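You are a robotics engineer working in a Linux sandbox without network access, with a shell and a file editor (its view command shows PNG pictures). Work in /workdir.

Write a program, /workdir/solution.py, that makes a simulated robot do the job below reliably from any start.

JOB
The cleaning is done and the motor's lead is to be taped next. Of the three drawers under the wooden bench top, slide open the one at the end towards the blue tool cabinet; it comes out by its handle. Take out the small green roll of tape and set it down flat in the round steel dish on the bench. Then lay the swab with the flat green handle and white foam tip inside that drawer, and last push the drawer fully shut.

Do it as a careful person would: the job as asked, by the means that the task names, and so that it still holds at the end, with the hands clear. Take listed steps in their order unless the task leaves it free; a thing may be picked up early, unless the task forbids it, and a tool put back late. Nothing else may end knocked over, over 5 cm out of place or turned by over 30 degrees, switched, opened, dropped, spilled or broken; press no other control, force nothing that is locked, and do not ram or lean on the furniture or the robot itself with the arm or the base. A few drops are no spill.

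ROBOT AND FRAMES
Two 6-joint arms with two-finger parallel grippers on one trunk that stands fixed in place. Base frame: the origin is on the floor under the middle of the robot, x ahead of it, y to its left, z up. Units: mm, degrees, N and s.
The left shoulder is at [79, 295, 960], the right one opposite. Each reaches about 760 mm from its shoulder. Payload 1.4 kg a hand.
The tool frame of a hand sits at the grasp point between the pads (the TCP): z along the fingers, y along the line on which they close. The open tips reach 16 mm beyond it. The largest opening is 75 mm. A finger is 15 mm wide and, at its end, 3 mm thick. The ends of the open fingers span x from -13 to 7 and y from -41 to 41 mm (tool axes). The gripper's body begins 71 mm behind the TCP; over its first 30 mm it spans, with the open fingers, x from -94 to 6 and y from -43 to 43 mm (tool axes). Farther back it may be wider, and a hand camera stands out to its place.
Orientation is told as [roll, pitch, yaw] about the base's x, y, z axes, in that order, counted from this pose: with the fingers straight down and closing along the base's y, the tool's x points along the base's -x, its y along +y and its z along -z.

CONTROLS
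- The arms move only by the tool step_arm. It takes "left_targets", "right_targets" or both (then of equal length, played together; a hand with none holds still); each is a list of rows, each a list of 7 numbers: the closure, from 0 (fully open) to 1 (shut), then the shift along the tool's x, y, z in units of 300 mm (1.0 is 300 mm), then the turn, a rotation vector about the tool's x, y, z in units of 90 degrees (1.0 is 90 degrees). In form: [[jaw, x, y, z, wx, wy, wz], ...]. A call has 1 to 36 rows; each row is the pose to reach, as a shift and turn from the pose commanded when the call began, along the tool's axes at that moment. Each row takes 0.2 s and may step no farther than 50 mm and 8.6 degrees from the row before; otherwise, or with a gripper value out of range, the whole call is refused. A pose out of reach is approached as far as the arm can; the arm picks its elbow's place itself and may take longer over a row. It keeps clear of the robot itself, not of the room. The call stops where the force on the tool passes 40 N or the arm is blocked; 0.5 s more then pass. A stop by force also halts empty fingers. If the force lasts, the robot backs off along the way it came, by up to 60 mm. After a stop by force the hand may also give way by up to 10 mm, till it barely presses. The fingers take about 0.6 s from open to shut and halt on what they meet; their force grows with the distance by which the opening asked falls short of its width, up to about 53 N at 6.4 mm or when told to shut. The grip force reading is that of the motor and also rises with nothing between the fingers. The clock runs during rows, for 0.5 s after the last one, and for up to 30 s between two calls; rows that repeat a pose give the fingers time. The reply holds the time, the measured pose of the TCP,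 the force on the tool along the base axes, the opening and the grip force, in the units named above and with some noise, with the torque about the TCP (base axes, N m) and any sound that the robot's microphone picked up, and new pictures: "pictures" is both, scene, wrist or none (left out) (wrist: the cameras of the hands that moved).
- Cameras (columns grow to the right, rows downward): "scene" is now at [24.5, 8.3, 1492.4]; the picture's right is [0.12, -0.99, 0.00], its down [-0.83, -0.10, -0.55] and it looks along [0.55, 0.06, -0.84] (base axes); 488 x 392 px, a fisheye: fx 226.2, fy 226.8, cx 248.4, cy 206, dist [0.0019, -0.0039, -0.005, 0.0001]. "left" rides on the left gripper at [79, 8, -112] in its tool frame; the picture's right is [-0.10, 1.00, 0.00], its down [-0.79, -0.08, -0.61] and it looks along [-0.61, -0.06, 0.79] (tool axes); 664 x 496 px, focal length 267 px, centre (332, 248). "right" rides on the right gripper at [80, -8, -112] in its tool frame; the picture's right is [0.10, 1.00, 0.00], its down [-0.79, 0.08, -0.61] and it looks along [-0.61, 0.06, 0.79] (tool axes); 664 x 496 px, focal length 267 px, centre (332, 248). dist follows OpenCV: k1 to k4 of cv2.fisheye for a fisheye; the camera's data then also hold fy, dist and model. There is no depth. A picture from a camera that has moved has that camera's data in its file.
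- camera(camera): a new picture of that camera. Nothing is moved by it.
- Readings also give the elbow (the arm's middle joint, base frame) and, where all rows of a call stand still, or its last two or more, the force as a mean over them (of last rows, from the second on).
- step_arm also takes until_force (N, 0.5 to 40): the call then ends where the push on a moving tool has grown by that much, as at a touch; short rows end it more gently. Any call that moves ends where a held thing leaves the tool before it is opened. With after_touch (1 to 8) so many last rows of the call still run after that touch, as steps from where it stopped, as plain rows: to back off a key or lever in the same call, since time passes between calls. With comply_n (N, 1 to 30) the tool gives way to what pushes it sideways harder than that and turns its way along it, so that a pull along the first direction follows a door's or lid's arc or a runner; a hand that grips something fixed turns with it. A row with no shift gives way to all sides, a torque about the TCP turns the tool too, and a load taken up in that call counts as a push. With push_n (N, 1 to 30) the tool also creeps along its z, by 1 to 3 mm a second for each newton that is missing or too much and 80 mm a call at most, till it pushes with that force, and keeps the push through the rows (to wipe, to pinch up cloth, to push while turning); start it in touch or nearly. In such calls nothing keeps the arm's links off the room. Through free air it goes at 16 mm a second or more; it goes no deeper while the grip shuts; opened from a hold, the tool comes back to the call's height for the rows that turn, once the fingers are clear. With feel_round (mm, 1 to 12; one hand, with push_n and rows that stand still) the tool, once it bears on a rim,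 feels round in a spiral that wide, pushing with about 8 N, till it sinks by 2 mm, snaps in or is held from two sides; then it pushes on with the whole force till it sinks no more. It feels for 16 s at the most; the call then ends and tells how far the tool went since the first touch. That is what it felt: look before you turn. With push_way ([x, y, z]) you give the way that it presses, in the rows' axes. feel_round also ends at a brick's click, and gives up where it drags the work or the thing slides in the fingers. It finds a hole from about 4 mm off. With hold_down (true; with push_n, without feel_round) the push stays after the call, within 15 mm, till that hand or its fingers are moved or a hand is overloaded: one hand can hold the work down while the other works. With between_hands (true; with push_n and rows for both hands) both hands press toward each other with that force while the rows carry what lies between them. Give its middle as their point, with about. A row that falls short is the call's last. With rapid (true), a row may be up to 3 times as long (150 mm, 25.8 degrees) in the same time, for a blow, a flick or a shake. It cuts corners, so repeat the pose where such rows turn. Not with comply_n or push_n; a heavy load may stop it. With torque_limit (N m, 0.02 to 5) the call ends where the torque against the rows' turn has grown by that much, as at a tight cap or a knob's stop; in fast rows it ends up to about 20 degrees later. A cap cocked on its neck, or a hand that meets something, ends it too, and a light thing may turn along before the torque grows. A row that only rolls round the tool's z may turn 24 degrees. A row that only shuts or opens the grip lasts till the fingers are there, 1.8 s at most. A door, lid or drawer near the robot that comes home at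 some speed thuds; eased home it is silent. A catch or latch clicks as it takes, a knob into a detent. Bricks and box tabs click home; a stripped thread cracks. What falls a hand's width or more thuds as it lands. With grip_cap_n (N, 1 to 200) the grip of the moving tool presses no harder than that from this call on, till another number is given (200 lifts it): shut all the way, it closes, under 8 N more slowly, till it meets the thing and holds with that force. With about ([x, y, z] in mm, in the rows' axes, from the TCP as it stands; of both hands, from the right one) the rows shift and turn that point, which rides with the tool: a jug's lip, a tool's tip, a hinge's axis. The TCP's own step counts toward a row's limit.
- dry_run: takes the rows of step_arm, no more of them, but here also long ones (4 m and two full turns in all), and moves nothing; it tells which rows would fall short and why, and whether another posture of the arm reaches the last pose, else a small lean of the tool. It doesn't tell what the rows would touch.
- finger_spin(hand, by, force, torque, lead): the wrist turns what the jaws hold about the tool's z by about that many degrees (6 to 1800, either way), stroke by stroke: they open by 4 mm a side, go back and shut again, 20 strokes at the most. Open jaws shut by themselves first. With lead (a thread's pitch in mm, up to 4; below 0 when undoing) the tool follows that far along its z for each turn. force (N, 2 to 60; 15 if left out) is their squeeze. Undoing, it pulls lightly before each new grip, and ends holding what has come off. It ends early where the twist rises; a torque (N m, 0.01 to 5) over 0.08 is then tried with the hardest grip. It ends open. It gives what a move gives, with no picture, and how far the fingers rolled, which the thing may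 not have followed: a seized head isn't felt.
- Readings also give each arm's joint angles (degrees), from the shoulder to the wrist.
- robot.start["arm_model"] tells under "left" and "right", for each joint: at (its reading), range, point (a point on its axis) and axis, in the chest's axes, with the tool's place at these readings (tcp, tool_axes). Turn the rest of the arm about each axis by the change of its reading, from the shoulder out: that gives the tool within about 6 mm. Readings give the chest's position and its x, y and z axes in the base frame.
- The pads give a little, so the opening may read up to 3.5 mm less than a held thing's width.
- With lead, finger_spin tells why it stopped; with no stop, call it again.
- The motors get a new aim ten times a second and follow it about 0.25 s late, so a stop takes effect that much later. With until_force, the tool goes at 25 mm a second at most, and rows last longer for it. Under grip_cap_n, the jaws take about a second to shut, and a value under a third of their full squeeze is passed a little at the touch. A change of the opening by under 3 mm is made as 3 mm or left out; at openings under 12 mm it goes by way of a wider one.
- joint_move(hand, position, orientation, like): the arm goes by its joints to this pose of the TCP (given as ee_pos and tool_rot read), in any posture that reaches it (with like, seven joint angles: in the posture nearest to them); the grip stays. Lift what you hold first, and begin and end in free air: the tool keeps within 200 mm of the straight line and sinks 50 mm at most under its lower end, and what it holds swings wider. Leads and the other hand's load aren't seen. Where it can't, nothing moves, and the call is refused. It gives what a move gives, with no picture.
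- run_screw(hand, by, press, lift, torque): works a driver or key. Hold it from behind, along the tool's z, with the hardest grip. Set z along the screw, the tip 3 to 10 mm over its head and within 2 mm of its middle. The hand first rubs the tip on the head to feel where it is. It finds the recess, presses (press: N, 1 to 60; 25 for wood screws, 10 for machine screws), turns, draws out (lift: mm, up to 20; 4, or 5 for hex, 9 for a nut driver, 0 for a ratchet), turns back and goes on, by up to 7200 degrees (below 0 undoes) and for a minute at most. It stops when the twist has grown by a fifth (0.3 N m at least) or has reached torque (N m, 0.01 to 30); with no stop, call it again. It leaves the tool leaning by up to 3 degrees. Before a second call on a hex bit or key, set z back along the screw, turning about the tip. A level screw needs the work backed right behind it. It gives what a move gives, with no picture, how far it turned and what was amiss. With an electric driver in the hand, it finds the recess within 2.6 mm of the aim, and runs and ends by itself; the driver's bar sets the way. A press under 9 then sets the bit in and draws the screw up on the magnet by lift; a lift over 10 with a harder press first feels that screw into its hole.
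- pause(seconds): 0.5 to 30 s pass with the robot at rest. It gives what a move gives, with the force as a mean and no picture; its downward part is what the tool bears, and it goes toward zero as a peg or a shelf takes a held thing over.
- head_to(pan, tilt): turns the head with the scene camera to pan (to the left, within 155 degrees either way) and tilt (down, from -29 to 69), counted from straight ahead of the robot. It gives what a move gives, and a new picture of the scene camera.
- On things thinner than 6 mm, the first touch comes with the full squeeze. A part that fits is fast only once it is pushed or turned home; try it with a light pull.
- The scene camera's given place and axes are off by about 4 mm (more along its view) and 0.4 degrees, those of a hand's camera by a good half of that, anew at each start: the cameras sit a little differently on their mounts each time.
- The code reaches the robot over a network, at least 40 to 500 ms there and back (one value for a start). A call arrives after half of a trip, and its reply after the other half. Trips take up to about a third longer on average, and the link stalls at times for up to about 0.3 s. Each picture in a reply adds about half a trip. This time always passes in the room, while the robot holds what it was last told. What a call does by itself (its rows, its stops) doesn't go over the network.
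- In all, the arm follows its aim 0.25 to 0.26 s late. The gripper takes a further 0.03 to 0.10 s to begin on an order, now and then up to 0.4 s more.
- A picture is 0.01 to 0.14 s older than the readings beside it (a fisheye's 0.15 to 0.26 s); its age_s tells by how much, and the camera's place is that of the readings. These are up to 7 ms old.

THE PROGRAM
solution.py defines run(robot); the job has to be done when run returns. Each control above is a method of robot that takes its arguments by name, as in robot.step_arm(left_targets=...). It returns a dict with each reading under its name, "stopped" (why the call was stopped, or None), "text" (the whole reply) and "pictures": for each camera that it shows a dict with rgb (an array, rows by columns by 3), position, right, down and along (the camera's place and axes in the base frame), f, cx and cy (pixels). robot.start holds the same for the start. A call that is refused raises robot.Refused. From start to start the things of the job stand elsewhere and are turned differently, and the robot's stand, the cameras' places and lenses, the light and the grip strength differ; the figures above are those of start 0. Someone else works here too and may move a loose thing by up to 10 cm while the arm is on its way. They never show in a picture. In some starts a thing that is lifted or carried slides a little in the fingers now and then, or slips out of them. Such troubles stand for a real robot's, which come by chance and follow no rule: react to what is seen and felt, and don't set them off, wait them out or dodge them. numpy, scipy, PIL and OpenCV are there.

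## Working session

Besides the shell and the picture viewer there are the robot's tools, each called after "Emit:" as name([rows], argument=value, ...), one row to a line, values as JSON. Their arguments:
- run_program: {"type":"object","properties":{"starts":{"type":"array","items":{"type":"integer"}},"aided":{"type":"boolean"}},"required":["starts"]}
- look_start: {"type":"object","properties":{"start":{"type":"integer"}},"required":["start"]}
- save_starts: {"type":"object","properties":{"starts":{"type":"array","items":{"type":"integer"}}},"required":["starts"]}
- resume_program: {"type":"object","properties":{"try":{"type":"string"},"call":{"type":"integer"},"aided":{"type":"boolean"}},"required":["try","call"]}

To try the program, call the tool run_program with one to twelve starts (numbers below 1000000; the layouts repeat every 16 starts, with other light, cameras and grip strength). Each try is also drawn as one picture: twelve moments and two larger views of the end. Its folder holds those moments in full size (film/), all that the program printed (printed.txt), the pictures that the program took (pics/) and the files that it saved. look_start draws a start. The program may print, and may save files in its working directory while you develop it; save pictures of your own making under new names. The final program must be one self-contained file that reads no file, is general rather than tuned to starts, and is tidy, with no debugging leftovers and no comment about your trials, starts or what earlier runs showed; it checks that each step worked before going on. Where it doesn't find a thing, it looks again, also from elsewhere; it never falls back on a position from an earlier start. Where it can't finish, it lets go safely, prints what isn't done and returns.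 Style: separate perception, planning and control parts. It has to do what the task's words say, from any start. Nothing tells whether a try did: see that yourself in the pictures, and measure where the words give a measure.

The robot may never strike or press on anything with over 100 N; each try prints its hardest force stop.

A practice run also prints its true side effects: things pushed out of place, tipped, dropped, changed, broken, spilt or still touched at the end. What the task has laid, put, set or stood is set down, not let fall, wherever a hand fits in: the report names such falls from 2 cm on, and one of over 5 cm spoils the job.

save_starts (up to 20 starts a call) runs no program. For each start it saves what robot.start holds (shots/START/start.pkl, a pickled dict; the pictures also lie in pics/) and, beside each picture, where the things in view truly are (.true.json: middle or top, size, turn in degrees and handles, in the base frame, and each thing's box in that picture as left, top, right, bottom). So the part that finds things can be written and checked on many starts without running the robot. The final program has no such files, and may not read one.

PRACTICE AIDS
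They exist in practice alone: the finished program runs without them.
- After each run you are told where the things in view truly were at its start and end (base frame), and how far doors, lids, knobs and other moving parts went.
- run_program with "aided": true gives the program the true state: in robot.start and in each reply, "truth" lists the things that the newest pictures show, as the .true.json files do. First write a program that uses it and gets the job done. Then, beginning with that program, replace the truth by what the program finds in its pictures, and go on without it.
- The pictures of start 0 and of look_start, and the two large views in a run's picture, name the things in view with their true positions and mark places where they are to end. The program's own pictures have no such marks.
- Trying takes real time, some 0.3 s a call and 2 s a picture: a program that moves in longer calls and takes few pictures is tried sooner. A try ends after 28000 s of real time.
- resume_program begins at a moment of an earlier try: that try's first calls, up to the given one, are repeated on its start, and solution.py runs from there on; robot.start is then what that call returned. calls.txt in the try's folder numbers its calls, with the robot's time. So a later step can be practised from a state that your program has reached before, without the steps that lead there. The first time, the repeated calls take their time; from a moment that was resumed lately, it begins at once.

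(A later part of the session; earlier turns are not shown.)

```bash
cd /workdir; cat src/60_job.py
```

```text
# ======================================================================================
# The job
# ======================================================================================

AJAR = 40.0
SEEN_GAP, FELT_GAP = 2.5, 7.0   # the most that a shut drawer may seem to stand out, unless or if it was felt to shut


@dataclass(frozen=True)
class Grip:
    """A thing in a hand: its pose in the tool frame, and where and how it was taken."""
    thing: Thing
    hold: Pose
    station: Station
    shift: np.ndarray
    skew: np.ndarray

    @property
    def balls(self):
        return np.c_[self.hold.place(self.thing.balls[:, :3]), self.thing.balls[:, 3]]


class Job:
    def __init__(self, robot):
        self.robot = robot
        self.arms = {side: Arm(robot, side) for side in SIDES}
        self.camera_errors = {side: camera_error(robot.start["pictures"][side], arm.pose)
                              for side, arm in self.arms.items()}
        dbg("CAMERAS", self.camera_errors)
        self.cast = np.zeros(3)
        self.head_shift = np.zeros(3)   # by which what the head sees is corrected
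        self.bench = None
        self.opened = 0.0
        self.clutter = ()           # that of the bench top comes first, then that of the drawer
        self.decoys = []            # places of what looked like the tape while the drawer was shut
        self.dish = None
        self.mishaps = ()
        self.grip = None
        self.tried = []             # places at which a thing was sought in vain
        self.lost_at = []           # where the hand was when a thing slipped out of it
        self.lies_badly = False     # a close look showed the tape in the dish, but not flat
        self.home_push = 15.0       # grows with each try to shut the drawer
        self.shut_sight = None      # the stroke of the hand that saw the drawer shut, and what it saw

    # ---------------------------------------------------------------- moving about

    @property
    def world(self):
        return World({side: arm.posture for side, arm in self.arms.items()}, self.bench, self.opened,
                     self.clutter, self.dish, self.mishaps)

    def go(self, arm, posture):
        load = self.grip.balls if self.grip and arm.is_loaded else None
        opening = max(arm.opening, arm.opening_asked)
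        for margin in (32.0, 16.0):
            path = Router(self.world, arm.side, opening, load, margin).route(arm.posture, posture)
            if path is not None:
                return arm.travel(path)
        raise Setback(f"the {arm.side} arm has no clear way")

    def park(self, azimuth=130.0):
        for arm in self.arms.values():
            arm.back_out()
        for side, arm in self.arms.items():
            if np.abs(arm.posture - parked(side, azimuth)).max() > 6.0:
                self.go(arm, parked(side, azimuth))

    def insist(self, step, tries):
        """Repeats a step until it tells that its aim is met."""
        reason = "the step does not come to an end"
        for _ in range(tries):
            try:
                if step():
                    return
            except (Setback, self.robot.Refused) as setback:
                reason = str(setback)
        raise Setback(reason)

    def withdraw(self):
        """Sets down what a hand still holds and draws the arms in, as far as that can be done."""
        with suppress(Setback, self.robot.Refused):
            if self.holder():
                self.put_back(self.holder())
        with suppress(Setback, self.robot.Refused):
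            if self.holder():
                self.lower_and_release(self.holder(), self.holder().pose.shifted(-150.0 * UP), 150.0)
        with suppress(Setback, self.robot.Refused):
            self.park()

    # ---------------------------------------------------------------- looking

    def head_picture(self, pan, tilt):
        return self.robot.head_to(pan=float(pan), tilt=float(tilt))["pictures"]["scene"]

    def head_view(self, picture):
        return scene_view(picture, self.cast, self.world.postures, self.head_shift)

    def hand_picture(self, arm):
        picture = arm.picture()
        return {**picture, "position": picture["position"] - arm.pose.axes @ self.camera_errors[arm.side]}

    def hand_view(self, arm):
        return hand_view(self.hand_picture(arm), arm.pose, arm.opening)

    def survey(self):
        """Finds the bench, and at which of its ends the blue cabinet stands."""
        views = []
        for azimuth, pans in ((130.0, (0, 75, -75)), (60.0, (150, -150)), (95.0, (-40, 40, 115, -115))):
            self.park(azimuth)
            pictures = [self.head_picture(pan, 45) for pan in pans]
            self.cast = self.cast if views else colour_cast(pictures)
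            views += [self.head_view(picture) for picture in pictures]
            bench = find_bench(views)
            cabinet = bench and find_cabinet(views, bench)
            if cabinet is not None:
                self.bench = sharpen_bench(views, bench_towards(bench, cabinet))
                self.clutter = (bench_clutter(views, self.bench),)
                self.decoys = [pose.position for pose in find_likenesses(TAPE, views, self.bench, strictness=0.6)]
                dbg("DECOYS", self.decoys)
                return True
        raise Setback("the bench or the blue cabinet is not to be seen")

    def vantage_views(self):
        """Views of the work place: from the head, with the arms here and there, then from the hands."""
        pan = heading_of(self.bench.to_base([-50.0 * self.bench.end, 60.0, 0.0]))
        for azimuth, aside in ((130.0, 0.0), (130.0, 35.0), (130.0, -35.0), (90.0, 0.0)):
            self.park(azimuth)
            yield self.head_view(self.head_picture(pan + aside, 55))
        places = self.bench.to_base([[0.0, 130.0 - self.opened, DRAWER_FLOOR], [0.0, 200.0, BENCH_TOP],
                                     [-250.0 * self.bench.end, 200.0, BENCH_TOP]])
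        for place in [*self.lost_at, *places]:
            self.park()
            lookout = plan_lookout(self.world, place)
            if lookout:
                arm = self.arms[lookout[0]]
                self.go(arm, lookout[1])
                yield self.hand_view(arm).hide_horizon()

    def locate(self, thing):
        """Finds a thing and the dish anew, with all that lies around them."""
        def tries_at(pose):
            return sum(radial_distance(pose.position, place) < 30.0 for place in self.tried)

        views, found, dish = [], [], None
        for view in self.vantage_views():
            views.append(view)
            if len(views) == 1:
                self.opened = find_opening(view, self.bench, self.opened) or self.opened
                dbg("OPENED", self.opened)
            dish = dish or find_dish([view], self.bench)
            self.dish = dish.position if dish else self.dish
            found += find_thing(thing, view, self.bench, self.opened, self.decoys if thing is TAPE else [self.dish])
            if min(map(tries_at, found), default=2) < 2 and (dish or thing is not TAPE):
                break
        if not found or self.dish is None:
            raise Setback(f"the {'dish' if found else thing.name} is not to be seen")
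        pose = min(found, key=tries_at)
        patches = (bench_clutter(views, self.bench).without([self.dish], DISH_RADIUS + 36.0),
                   *drawer_clutter(views, self.bench, self.opened))
        self.clutter = tuple(patch.without(pose.place(thing.balls[:, :3]), 26.0) for patch in patches)
        return pose

    def is_in_place(self, thing, pose):
        if thing is TAPE:
            return radial_distance(pose.position, self.dish) < TAPE_RADIUS and not self.lies_badly
        return pose.position[2] < DRAWER_RIM

    # ---------------------------------------------------------------- the drawer

    def sight_handle(self, stroke):
        """Brings a hand before the handle; tells by how much that lies off for this hand."""
        arm = self.arms[stroke.side]
        look = stroke.pose(self.bench, self.opened).backed(look_distance(self.opened))
        self.park()
        arm.opening_asked = FULL_OPENING
        self.go(arm, posture_for(arm.side, look))
        arm.reach(look, within=4.0, height_within=8.0)
        handle = Pose(self.bench.handle(self.opened), self.bench.axes)
        seen = sight(self.hand_view(arm), arm.pose, front_outline, Sighting(handle), spin=1.0)
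        if seen is None:
            raise Setback("the drawer's handle is not where it should be")
        dbg("HANDLE", (seen.pose.position - handle.position) @ self.bench.axes, rotation_vector(seen.skew))
        return seen.pose.position - handle.position

    def grip_handle(self, stroke):
        arm, shift = self.arms[stroke.side], self.sight_handle(stroke)
        self.shut_sight = self.shut_sight or (stroke, shift)
        aim = stroke.pose(self.bench, self.opened).shifted(shift)
        arm.opening_asked = HANDLE_OPENING
        arm.reach(aim.backed(HANDLE_BACK_OFF), within=2.5)
        arm.way_out = [aim.backed(HANDLE_BACK_OFF)]
        arm.reach(aim.backed(20.0), within=4.0)
        for force in (16.0, 20.0, 24.0):
            if (aim.position - arm.pose.position) @ aim.axes[:, 2] > 1.0:
                arm.press(arm.lead(aim.backed(-3.0)), force)
        arm.set_opening(0.0)
        return arm

    def slide_drawer(self, stroke):
        """Takes the drawer by its handle to the stroke's goal and lets go; tells whether it was felt to shut.

        An arm that would be stretched at home leaves the last of the way to another grip."""
        self.mishaps += (stroke.shut,)
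        arm, inward = self.grip_handle(stroke), self.bench.inward
        home, felt_shut = arm.pose.shifted(self.opened * inward), False
        try:
            brisk = np.clip(stroke.goal, min(self.opened, AJAR), max(self.opened, *TRAVELS))
            self.drag(arm, home.shifted(-brisk * inward))
            if stroke.goal == FULL_TRAVEL:
                arm.press(arm.command.shifted(-36.0 * inward), 18.0, 1.4)
            elif not stroke.goal and (self.opened < 2 * AJAR or room_at(arm.side, home) > 8.0):
                felt_shut = self.ease_home(arm, home)
        finally:
            self.opened = max((home.position - arm.pose.position) @ inward, 0.0)
            if felt_shut:       # the fingers open under a light push, so that they do not draw it out again
                arm.press(arm.pose.shifted(12.0 * inward), 30.0, 1.4)
            else:
                arm.ease_off()
            arm.set_opening(HANDLE_OPENING)
            arm.way_out = [arm.pose.backed(HANDLE_BACK_OFF).shifted(4.0 * UP)]
        return felt_shut

    def drag(self, arm, goal):
        for _ in range(5):
            if not arm.grips(2 * HANDLE_RADIUS):
                raise Setback("the fingers do not hold the drawer's handle")
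            left = (goal.position - arm.pose.position) @ self.bench.inward
            if abs(left) < 8.0:
                return
            arm.slide(arm.lead(goal.shifted((np.clip(left, -110, 110) - left) * self.bench.inward)), 15.0)
        if abs(left) > 50.0:
            raise Setback("the drawer sticks")

    def ease_home(self, arm, home):
        """Presses on slowly, and harder each time; tells whether the drawer stands firm, about at home."""
        inward, least = self.bench.inward, self.home_push
        self.home_push = min(least + 4.0, 23.0)
        for force in np.minimum(least + 3.0 * np.arange(6), 29.0):
            before = arm.pose
            is_firm = arm.press(arm.command.shifted(50.0 * inward), float(force), 1.4)
            gained, left = np.diff([before.position, arm.pose.position, home.position], axis=0) @ inward
            if force > least and gained < 1.0 and left < 10.0:
                return is_firm
        return False

    def open_drawer(self):
        """Pulls the drawer out. Head and hand differ about its place; the truth lies between them."""
        self.move_drawer(plan_stroke(self.world, TRAVELS))
        stroke, shift = self.shut_sight
        self.head_shift = shift * [0.6, 0.6, 0.0]
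        self.bench = replace(self.bench, origin=self.bench.origin + self.head_shift)
        self.shut_sight = stroke, shift - self.head_shift
        return True

    def move_drawer(self, stroke):
        dbg("STROKE", stroke.side, stroke.goal)
        self.clutter = self.clutter[:1]
        self.slide_drawer(stroke)
        self.mishaps = self.mishaps[:-1]

    def shut_drawer(self):
        """Pushes the drawer in; tells whether it is shut, as seen from where it was first seen shut."""
        self.park()
        self.clutter = self.clutter[:1]
        felt_shut = self.slide_drawer(plan_stroke(self.world, [0.0, self.opened / 2]))
        if self.opened > 25.0:
            raise Setback("the drawer is still ajar")
        self.opened = 0.0
        stroke, shift = self.shut_sight
        self.opened = max((shift - self.sight_handle(stroke)) @ self.bench.inward, 0.0)
        dbg("SHUT", self.opened, felt_shut)
        if self.opened > (FELT_GAP if felt_shut else SEEN_GAP):
            raise Setback("the drawer is still ajar")
        return True

    # ---------------------------------------------------------------- the loose things

    def holder(self):
        """The arm that holds a thing, or None."""
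        arm = self.grip and self.arms[self.grip.station.side]
        return arm if arm and arm.is_loaded else None

    def check_hold(self):
        if not self.holder():
            raise Setback(f"the {self.grip.thing.name} slipped out of the fingers")

    def bring(self, thing):
        """Moves a thing one leg towards its place; tells whether it is seen to lie there."""
        if not self.holder():
            if self.grip:
                self.lost_at = [np.append(self.arms[self.grip.station.side].pose.position[:2], BENCH_TOP)]
            self.grip = None
            pose = self.locate(thing)
            dbg("LOCATED", thing.name, pose.position, heading_of(pose.axes[:, 0]), self.dish)
            if self.is_in_place(thing, pose):
                return True
            self.park()
            station = Itinerary(self.world, thing).taking(pose)
            stroke = plan_access(self.world, thing, pose, station)
            if stroke:
                self.move_drawer(stroke)
                return False
            self.tried.append(pose.position)
            if station is None:
                raise Setback(f"no arm can take the {thing.name} to its place")
            self.take(thing, pose, station)
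        arm = self.holder()
        arm.back_out()
        held = thing if thing.is_round else replace(thing, gripped_at=self.grip.hold.position)
        station = Itinerary(self.world, held).setting(arm.side, self.grip.station.tilt)
        if station is None:
            self.mishaps += (self.grip.station.tool,)
            self.put_back(arm)
            raise Setback(f"the {arm.side} arm cannot bring the {thing.name} to its place")
        dbg("PUT", station)
        if station.is_goal and thing is TAPE:
            return self.set_in_dish(arm, station)
        self.set_down(arm, station)
        return False

    def sight_thing(self, arm, thing, expected, doubt):
        view = self.hand_view(arm)
        for lean in (0.0, 14.0):
            seen = sight(view, arm.pose, thing.outline, expected, doubt, thing.spin, lean)
            if seen and seen.pose.position[2] > expected.pose.position[2] - 22.0:
                dbg("SEEN", thing.name, seen.pose.position, heading_of(seen.pose.axes[:, 0]), rotation_vector(seen.skew))
                return seen
        raise Setback(f"the {thing.name} is not where it was")

    def take(self, thing, pose, station):
        """Sights a thing from above, comes down on it and grips it."""
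        dbg("TAKE", station)
        arm = self.arms[station.side]
        arm.opening_asked = thing.opening
        self.go(arm, first_look(self.world, station, thing, pose))
        self.mishaps += (station.tool,)
        seen = self.sight_thing(arm, thing, Sighting(pose), 1.0)
        aim, self.tried = taking_pose(station, pose, seen), []
        arm.reach(aim.shifted(station.hover), within=8.0, height_within=20.0)
        arm.way_out = [aim.shifted(station.hover)]
        for _ in range(4):
            arm.reach(aim.shifted(station.peek), within=2.0, height_within=6.0)
            seen = self.sight_thing(arm, thing, seen, 0.6)
            aim = taking_pose(station, pose, seen)
            if radial_distance(aim.position + station.peek, arm.pose.position) < 5.0:
                break
        above = aim.shifted(thing.headroom * UP)
        arm.reach(above, within=5.0, height_within=10.0)
        arm.way_out = [aim.shifted(station.hover), above]
        short = arm.lower(aim, beyond=10.0, near=thing.headroom)
        spot = (station.place - pose.position) @ pose.axes
        offset = seen.as_seen_from(arm.pose).relative_to(arm.pose).place(spot)
        dbg("OFFSET", short, offset)
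        if abs(offset[1]) > (thing.opening - thing.width) / 2 + 3.0 or (short or 0.0) > thing.rest + 3.0:
            raise Setback(f"the fingers came down beside the {thing.name}")
        if arm.is_borne:
            arm.ease_off()
        arm.set_opening(0.0)
        if not arm.grips(thing.width, thing.widest):
            arm.set_opening(thing.opening)
            raise Setback(f"the fingers missed the {thing.name}")
        lying = straightened(pose, station)
        hold = lying.relative_to(Pose(station.place - station.tool.axes @ (offset * [1, 0, 1]), station.tool.axes))
        self.grip = Grip(thing, hold, replace(station, place=lying.position),
                         seen.pose.position - pose.position, seen.skew)
        self.mishaps, self.lost_at, self.lies_badly = self.mishaps[:-1], [], False

    def carry(self, arm, pose):
        self.check_hold()
        self.go(arm, posture_for(arm.side, within_reach(arm.side, pose, 25.0)))
        self.check_hold()
        arm.way_out = [arm.pose]

    def put_back(self, arm):
        arm.back_out()
        self.set_down(arm, self.grip.station)

    def set_down(self, arm, station):
        """Sets the held thing down; near where it was taken, the hand is read as much amiss as there."""
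        grip = self.grip
        near = np.linalg.norm(station.place - grip.station.place) < 200.0
        shift, skew = (grip.shift, grip.skew) if near else (np.zeros(3), np.eye(3))
        aim = setting_pose(station, grip.thing, grip.hold, shift, skew, 15.0)
        self.carry(arm, aim.shifted(station.hover))
        self.mishaps += (station.tool,)
        arm.reach(within_reach(arm.side, aim.shifted(STRAIGHT_RISE * UP), 10.0), within=4.0, height_within=8.0)
        arm.way_out.append(arm.pose)
        self.lower_and_release(arm, aim, 30.0)
        self.mishaps = self.mishaps[:-1]

    def lower_and_release(self, arm, aim, doubt):
        """Lowers the held thing until it is borne, which has to be about at the aim, and lets go."""
        self.check_hold()
        short = arm.lower(aim, beyond=doubt + 10.0)
        dbg("LOWERED", short)
        if short is None or short > doubt:
            raise Setback(f"the {self.grip.thing.name} did not come to rest at its place")
        arm.ease_off()
        arm.set_opening(max(self.grip.thing.width, arm.opening) + RELEASE_GAP + 4.0)
        self.grip = None
        arm.back_out()

    def sight_dish(self, arm, expected):
        """The dish, or None; the same picture tells how the tape now sits in the hand."""
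        picture, tool = self.hand_picture(arm), arm.pose
        hold = sight_held(hand_view(picture, tool, arm.opening), tool, tape_outline, self.grip.hold)
        self.grip = replace(self.grip, hold=hold or self.grip.hold)
        load = self.grip.hold.place(TAPE_SOLID)
        seen = search_dish(hand_view(picture, tool, arm.opening, load), tool, expected)
        dbg("DISH", hold and (hold.position, rotation_vector(tool.axes @ hold.axes)), seen and (seen.pose.position, rotation_vector(seen.skew)))
        return seen

    def follow_dish(self, arm, seen):
        """Takes up where the dish has been moved to."""
        dish = seen and seen.pose
        for parks in (False, True):
            if parks and not dish:
                self.park()
            dish = dish or find_dish([self.head_view(self.head_picture(heading_of(self.dish), 50))], self.bench)
        if dish is None:
            raise Setback("the dish is not where it was")
        self.dish = np.append(dish.position[:2], BENCH_TOP)

    def set_in_dish(self, arm, station):
        """Sets the tape down in the dish, unless that has moved; tells whether it is seen to lie there."""
        seen = Sighting(Pose(self.dish, np.eye(3)))
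        slack = 12.0 - radial_distance(station.place, self.dish)

        def aim():
            return setting_pose(station, TAPE, self.grip.hold, seen.pose.position - self.dish, seen.skew, slack)

        self.carry(arm, aim().shifted(station.hover))
        self.mishaps += (station.tool,)
        for look in range(5):
            seen = self.sight_dish(arm, seen)
            if seen is None or radial_distance(seen.pose.position, self.dish) > 40.0:
                arm.back_out()
                self.follow_dish(arm, seen)
                return False
            above = above_dish(station, aim())
            if look and radial_distance(above.position, arm.pose.position) < 6.0:
                break
            arm.reach(above, within=2.5, height_within=6.0)
        arm.way_out = [within_reach(arm.side, aim().shifted(station.hover), 25.0), arm.pose]
        self.lower_and_release(arm, aim(), 14.0)
        verdict = tape_in_dish(self.hand_view(arm), arm.pose, seen)
        self.lies_badly = verdict is False
        return bool(verdict)


def run(robot):
    job = Job(robot)
    steps = [("find the drawer", job.survey, 2),
             ("open the drawer", job.open_drawer, 4),
             ("set the tape in the dish", lambda: job.bring(TAPE), 12),
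             ("lay the swab in the drawer", lambda: job.bring(SWAB), 12),
             ("shut the drawer", job.shut_drawer, 8)]
    try:
        while steps:
            job.insist(*steps[0][1:])
            steps.pop(0)
        outcome = "Done: the tape is in the dish, and the swab is in the shut drawer."
    except Setback as setback:
        outcome = f"Gave up because {setback}. Not done: {'; '.join(step[0] for step in steps)}."
    job.withdraw()
    print(outcome)
```

```bash
cd /workdir; cat src/50_control.py; cat dev/spy.py dev/harness.py
```

```text
# ======================================================================================
# Control
# ======================================================================================
# The joints are soft and stick: each comes to rest short of its command, by an amount
# that depends on which way it was turning. Commands therefore lead the aim.

LEAD_FORWARD = np.array([0.3, 0.55, 0.45, 0.4, 0.25, 0.3])
LEAD_BACKWARD = np.array([0.3, 0.9, 1.0, 0.4, 0.25, 0.3])
LEAD_AGAINST_SAG = np.array([0.0, -0.9, -1.0, 0.0, 0.0, 0.0])
GRIP_FORCE = 30.0
MOST_ROWS = 36


class Arm:
    """One arm: turns poses into rows and keeps track of what it was told and where it is."""

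    def __init__(self, robot, side):
        self.robot, self.side = robot, side
        self.reply = robot.start
        self.command = self.pose
        self.command_is_known = False
        self.opening_asked = FULL_OPENING
        self.way_out = []       # poses through which it leaves the tight place it is in

    def reading(self, name):
        return self.reply[f"{self.side}_{name}"]

    @property
    def pose(self):
        angles = Rotation.from_euler("xyz", self.reading("tool_rot"), degrees=True)
        return Pose(np.array(self.reading("ee_pos")), angles.as_matrix() @ FINGERS_DOWN)

    @property
    def posture(self):
        return posture_for(self.side, self.pose)

    @property
    def opening(self):
        return self.reading("opening")

    @property
    def is_loaded(self):
        return self.opening_asked == 0 and self.opening > 4.0

    def grips(self, width, widest=None):
        return self.is_loaded and width - 6.0 < self.opening < (widest or width) + 4.0

    @property
    def is_borne(self):
        return self.reading("wrist_force")[2] > 9.0

    def rows(self, poses):
        closure = float(np.clip(1 - self.opening_asked / FULL_OPENING, 0, 1))
        back = self.command.axes.T
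        return [[closure, *map(float, back @ (pose.position - self.command.position) / 300.0),
                 *map(float, rotation_vector(back @ pose.axes) / 90.0)] for pose in poses]

    def send(self, poses, **options):
        """One call through these poses; tells whether it was stopped on the way."""
        self.reply = self.robot.step_arm(**{f"{self.side}_targets": self.rows(poses)},
                                         pictures="none", **options)
        if "out of reach" in self.reply["text"]:
            self.command_is_known = False
            if self.pose.gap(poses[-1])[0] > 25.0:
                self.command = self.pose
                raise Setback(f"the {self.side} arm does not reach")
        if "left the tool" in (self.reply["stopped"] or ""):
            self.opening_asked = max(self.opening, 20.0)
        self.command = self.pose if self.reply["stopped"] else poses[-1]
        return bool(self.reply["stopped"])

    def follow(self, poses):
        """Goes through poses, a row each, in as few calls as may be."""
        while poses:
            count = min(MOST_ROWS, len(poses))
            while count > 1 and max(self.command.gap(pose)[1] for pose in poses[:count]) > 150:
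                count -= 1
            if self.send(poses[:count]):
                nearly_there = self.pose.gap(poses[count - 1])[0] < 20.0
                if not (nearly_there and "blocked" in self.reply["stopped"]):
                    raise Setback(f"the {self.side} arm was stopped on its way")
            poses = poses[count:]

    def line_to(self, goal, step):
        distance, angle = self.command.gap(goal)
        count = int(max(distance / step, angle / 6.0)) + 1
        return [Pose(*pair) for pair in zip(*self.command.towards(goal, np.arange(1, count + 1) / count))]

    def slide(self, goal, step=20.0):
        self.follow(self.line_to(goal, step))

    def press(self, goal, force, step=3.0):
        """Goes slowly towards a goal, as far as it reaches; tells whether that much more force stopped it."""
        def is_reached(pose):
            posture = posture_for(self.side, pose)
            return np.abs(posture - bounded(posture)).max() < 1.0

        poses = list(takewhile(is_reached, self.line_to(goal, step)))[:MOST_ROWS]
        return bool(poses) and self.send(poses, until_force=force)

    def travel(self, path, step=36.0):
        """Follows a path of postures, rather above than below it, starting and ending gently."""
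        self.settle_command()
        path = np.vstack([posture_for(self.side, self.command), bounded(path[1:] + LEAD_AGAINST_SAG)])
        _, positions, axes = arm_frames(self.side, path)
        shifts = np.linalg.norm(np.diff(positions, axis=0), axis=1) / step
        turns = np.linalg.norm(rotation_vector(np.swapaxes(axes[:-1], 1, 2) @ axes[1:]), axis=1)
        swings = np.abs(np.diff(path, axis=0)).max(1)
        progress = np.append(0, np.cumsum(np.max([shifts, turns / 7.5, swings / 9.0], 0) + 1e-9))
        paces = np.ones(int(progress[-1]) + 3)
        paces[[0, -1]] = 0.4
        marks = np.cumsum(paces) / paces.sum() * progress[-1]
        rows = np.stack([np.interp(marks, progress, joint) for joint in path.T], 1)
        _, positions, axes = arm_frames(self.side, rows)
        self.follow([Pose(*pair) for pair in zip(positions, axes)])

    def settle_command(self):
        """In free air, tells the arm a pose outright if its command is in doubt, as when it is far off it."""
        distance, angle = self.pose.gap(self.command)
        if not self.command_is_known or distance > 22.0 or angle > 3.5:
            pose, self.command_is_known = self.pose, True
            with suppress(self.robot.Refused):
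                self.reply = self.robot.joint_move(
                    hand=self.side, position=self.reading("ee_pos"),
                    orientation=self.reading("tool_rot"), like=self.reading("joint angles"))
                self.command = pose

    def lead(self, goal):
        """The command that brings each joint to where it is at the goal."""
        aim, now = posture_for(self.side, goal), self.posture
        commanded = posture_for(self.side, self.command)
        sense = np.sign(aim - now)
        least = np.where(sense > 0, LEAD_FORWARD, LEAD_BACKWARD)
        push = sense * np.clip(sense * (commanded - now), least, 2.5 * least)
        return pose_at(self.side, bounded(np.where(np.abs(aim - now) > 0.08, aim + push, commanded)))

    def reach(self, goal, within=1.5, height_within=4.0, step=15.0):
        """Goes straight to a pose nearby and corrects until the arm reads it."""
        for _ in range(4):
            miss = goal.position - self.pose.position
            if np.hypot(*miss[:2]) < within and abs(miss[2]) < height_within and self.pose.gap(goal)[1] < 2.5:
                return
            self.slide(self.lead(goal), step)

    def lower(self, goal, beyond, near=12.0, step=7.0):
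        """Goes down to a goal, step by step once it is near, and a little beyond, until the hand is held up.

        Returns how far before the goal that was, or None if it met nothing."""
        def short():
            return self.pose.position[2] - goal.position[2]

        stalls = 0
        while stalls < 2:
            before = short()
            if before < -beyond:
                return None
            advance = max(step, before - near) + 0.6 * step * stalls
            if self.send(self.line_to(self.lead(goal.shifted((before - advance) * UP)), 10.0)):
                break
            stalls = stalls + 1 + self.is_borne if before - short() < 0.25 * step else 0
        return short()

    def ease_off(self):
        """Takes the press off what the hand bears on."""
        self.slide(self.pose)

    def picture(self):
        """A picture from the hand, once the soft joints have come to rest."""
        self.reply = self.robot.pause(seconds=1.2)
        return self.robot.camera(camera=self.side)["pictures"][self.side]

    def set_opening(self, opening):
        self.opening_asked = opening
        self.send([self.command] * 3, grip_cap_n=GRIP_FORCE)

    def back_out(self):
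        while self.way_out:
            self.slide(self.lead(self.way_out.pop()), 15.0)

import pickle as _pickle, time as _time
_dbg=open('dbg.txt','w')
def dbg(*a):
    print(*[f'{x.side} t{x.tilt} h{heading_of(x.tool.axes[:,1])-90:.0f} {x.tool.position} hov{x.hover} peek{x.peek[2]:.0f} goal={x.is_goal} q={posture_for(x.side,x.tool)}' if type(x).__name__=='Station' else round(float(x),2) if isinstance(x,(float,np.floating)) else x for x in a],file=_dbg,flush=True)
class Spy:
    """dev only: logs calls and keeps pictures"""
    def __init__(s, robot, hide=False):
        s._r=robot; s.start=robot.start; s.Refused=robot.Refused; s.log=[('start',{},robot.start)]; s.n=0; s.tag=''; s.truth={}
        s._t(robot.start)
    def _t(s,r):
        for t in r.get('truth',[]) or []: s.truth[t['name']]=t
    def __getattr__(s,name):
        f=getattr(s._r,name)
        def call(**kw):
            r=f(**kw); s.n+=1; s._t(r)
            if name=='step_arm':
                sd='left' if 'left_targets' in kw else 'right'
                ex={k:v for k,v in kw.items() if not k.endswith('targets') and v!='none'}
                note=[l for l in r['text'].split('\n') if ':' not in l or len(l.split(':')[0])>24 and 'joints allow' not in l or l.startswith(('sound','heard'))]
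                dbg(f"#{s.n} t={r['time_s']} {sd[0]} n={len(kw[sd+'_targets'])} p={r[sd+'_ee_pos']} F={r[sd+'_wrist_force']} o={r[sd+'_opening']} g={r[sd+'_finger_force']}",ex or '',r['stopped'] or '',note or '')
            elif name=='pause': dbg(f"#{s.n} pause t={r['time_s']}",r['left_ee_pos'],r['left_wrist_force'],r['right_ee_pos'],r['right_wrist_force'])
            else: dbg(f"#{s.n} {name} {({k:v for k,v in kw.items() if not k.endswith('targets')})}", r['text'][:200] if name=='dry_run' else '')
            for t in r.get('truth',[]) or []:
                if t['name'] in('insulating tape','foam swab','steel parts dish'): dbg('     T',t['name'],t['centre'],t.get('yaw'),t.get('tilt'))
                if t['name']=='right bench drawer': dbg('     T drawer',t['now'])
            s.log.append((s.tag or name,dict(kw,n=s.n),r))
            return r
        return call
    def save(s):
        _pickle.dump(s.log,open('log.pkl','wb'))

_run=run
def run(robot):
    import traceback
    np.set_printoptions(precision=1,suppress=True,linewidth=220)
    spy=Spy(robot)
    oi=Setback.__init__
    def init(s,*a): dbg('SETBACK',*a);print(f'setback #{spy.n}:',*a);oi(s,*a)
    Setback.__init__=init
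    spy.joints=[];osend=Arm.send
    def send(a,poses,**kw):
        q0,c0=a.posture,posture_for(a.side,a.command);r=osend(a,poses,**kw)
        spy.joints.append((spy.n,a.side,q0,c0,a.posture,posture_for(a.side,a.command),r,a.opening_asked,len(poses)));return r
    Arm.send=send
    try: _run(spy)
    except Exception: dbg(traceback.format_exc());print(traceback.format_exc()[-600:])
    finally: spy.save();_pickle.dump(spy.joints,open('joints.pkl','wb'));dbg('CPU',_time.process_time())
```

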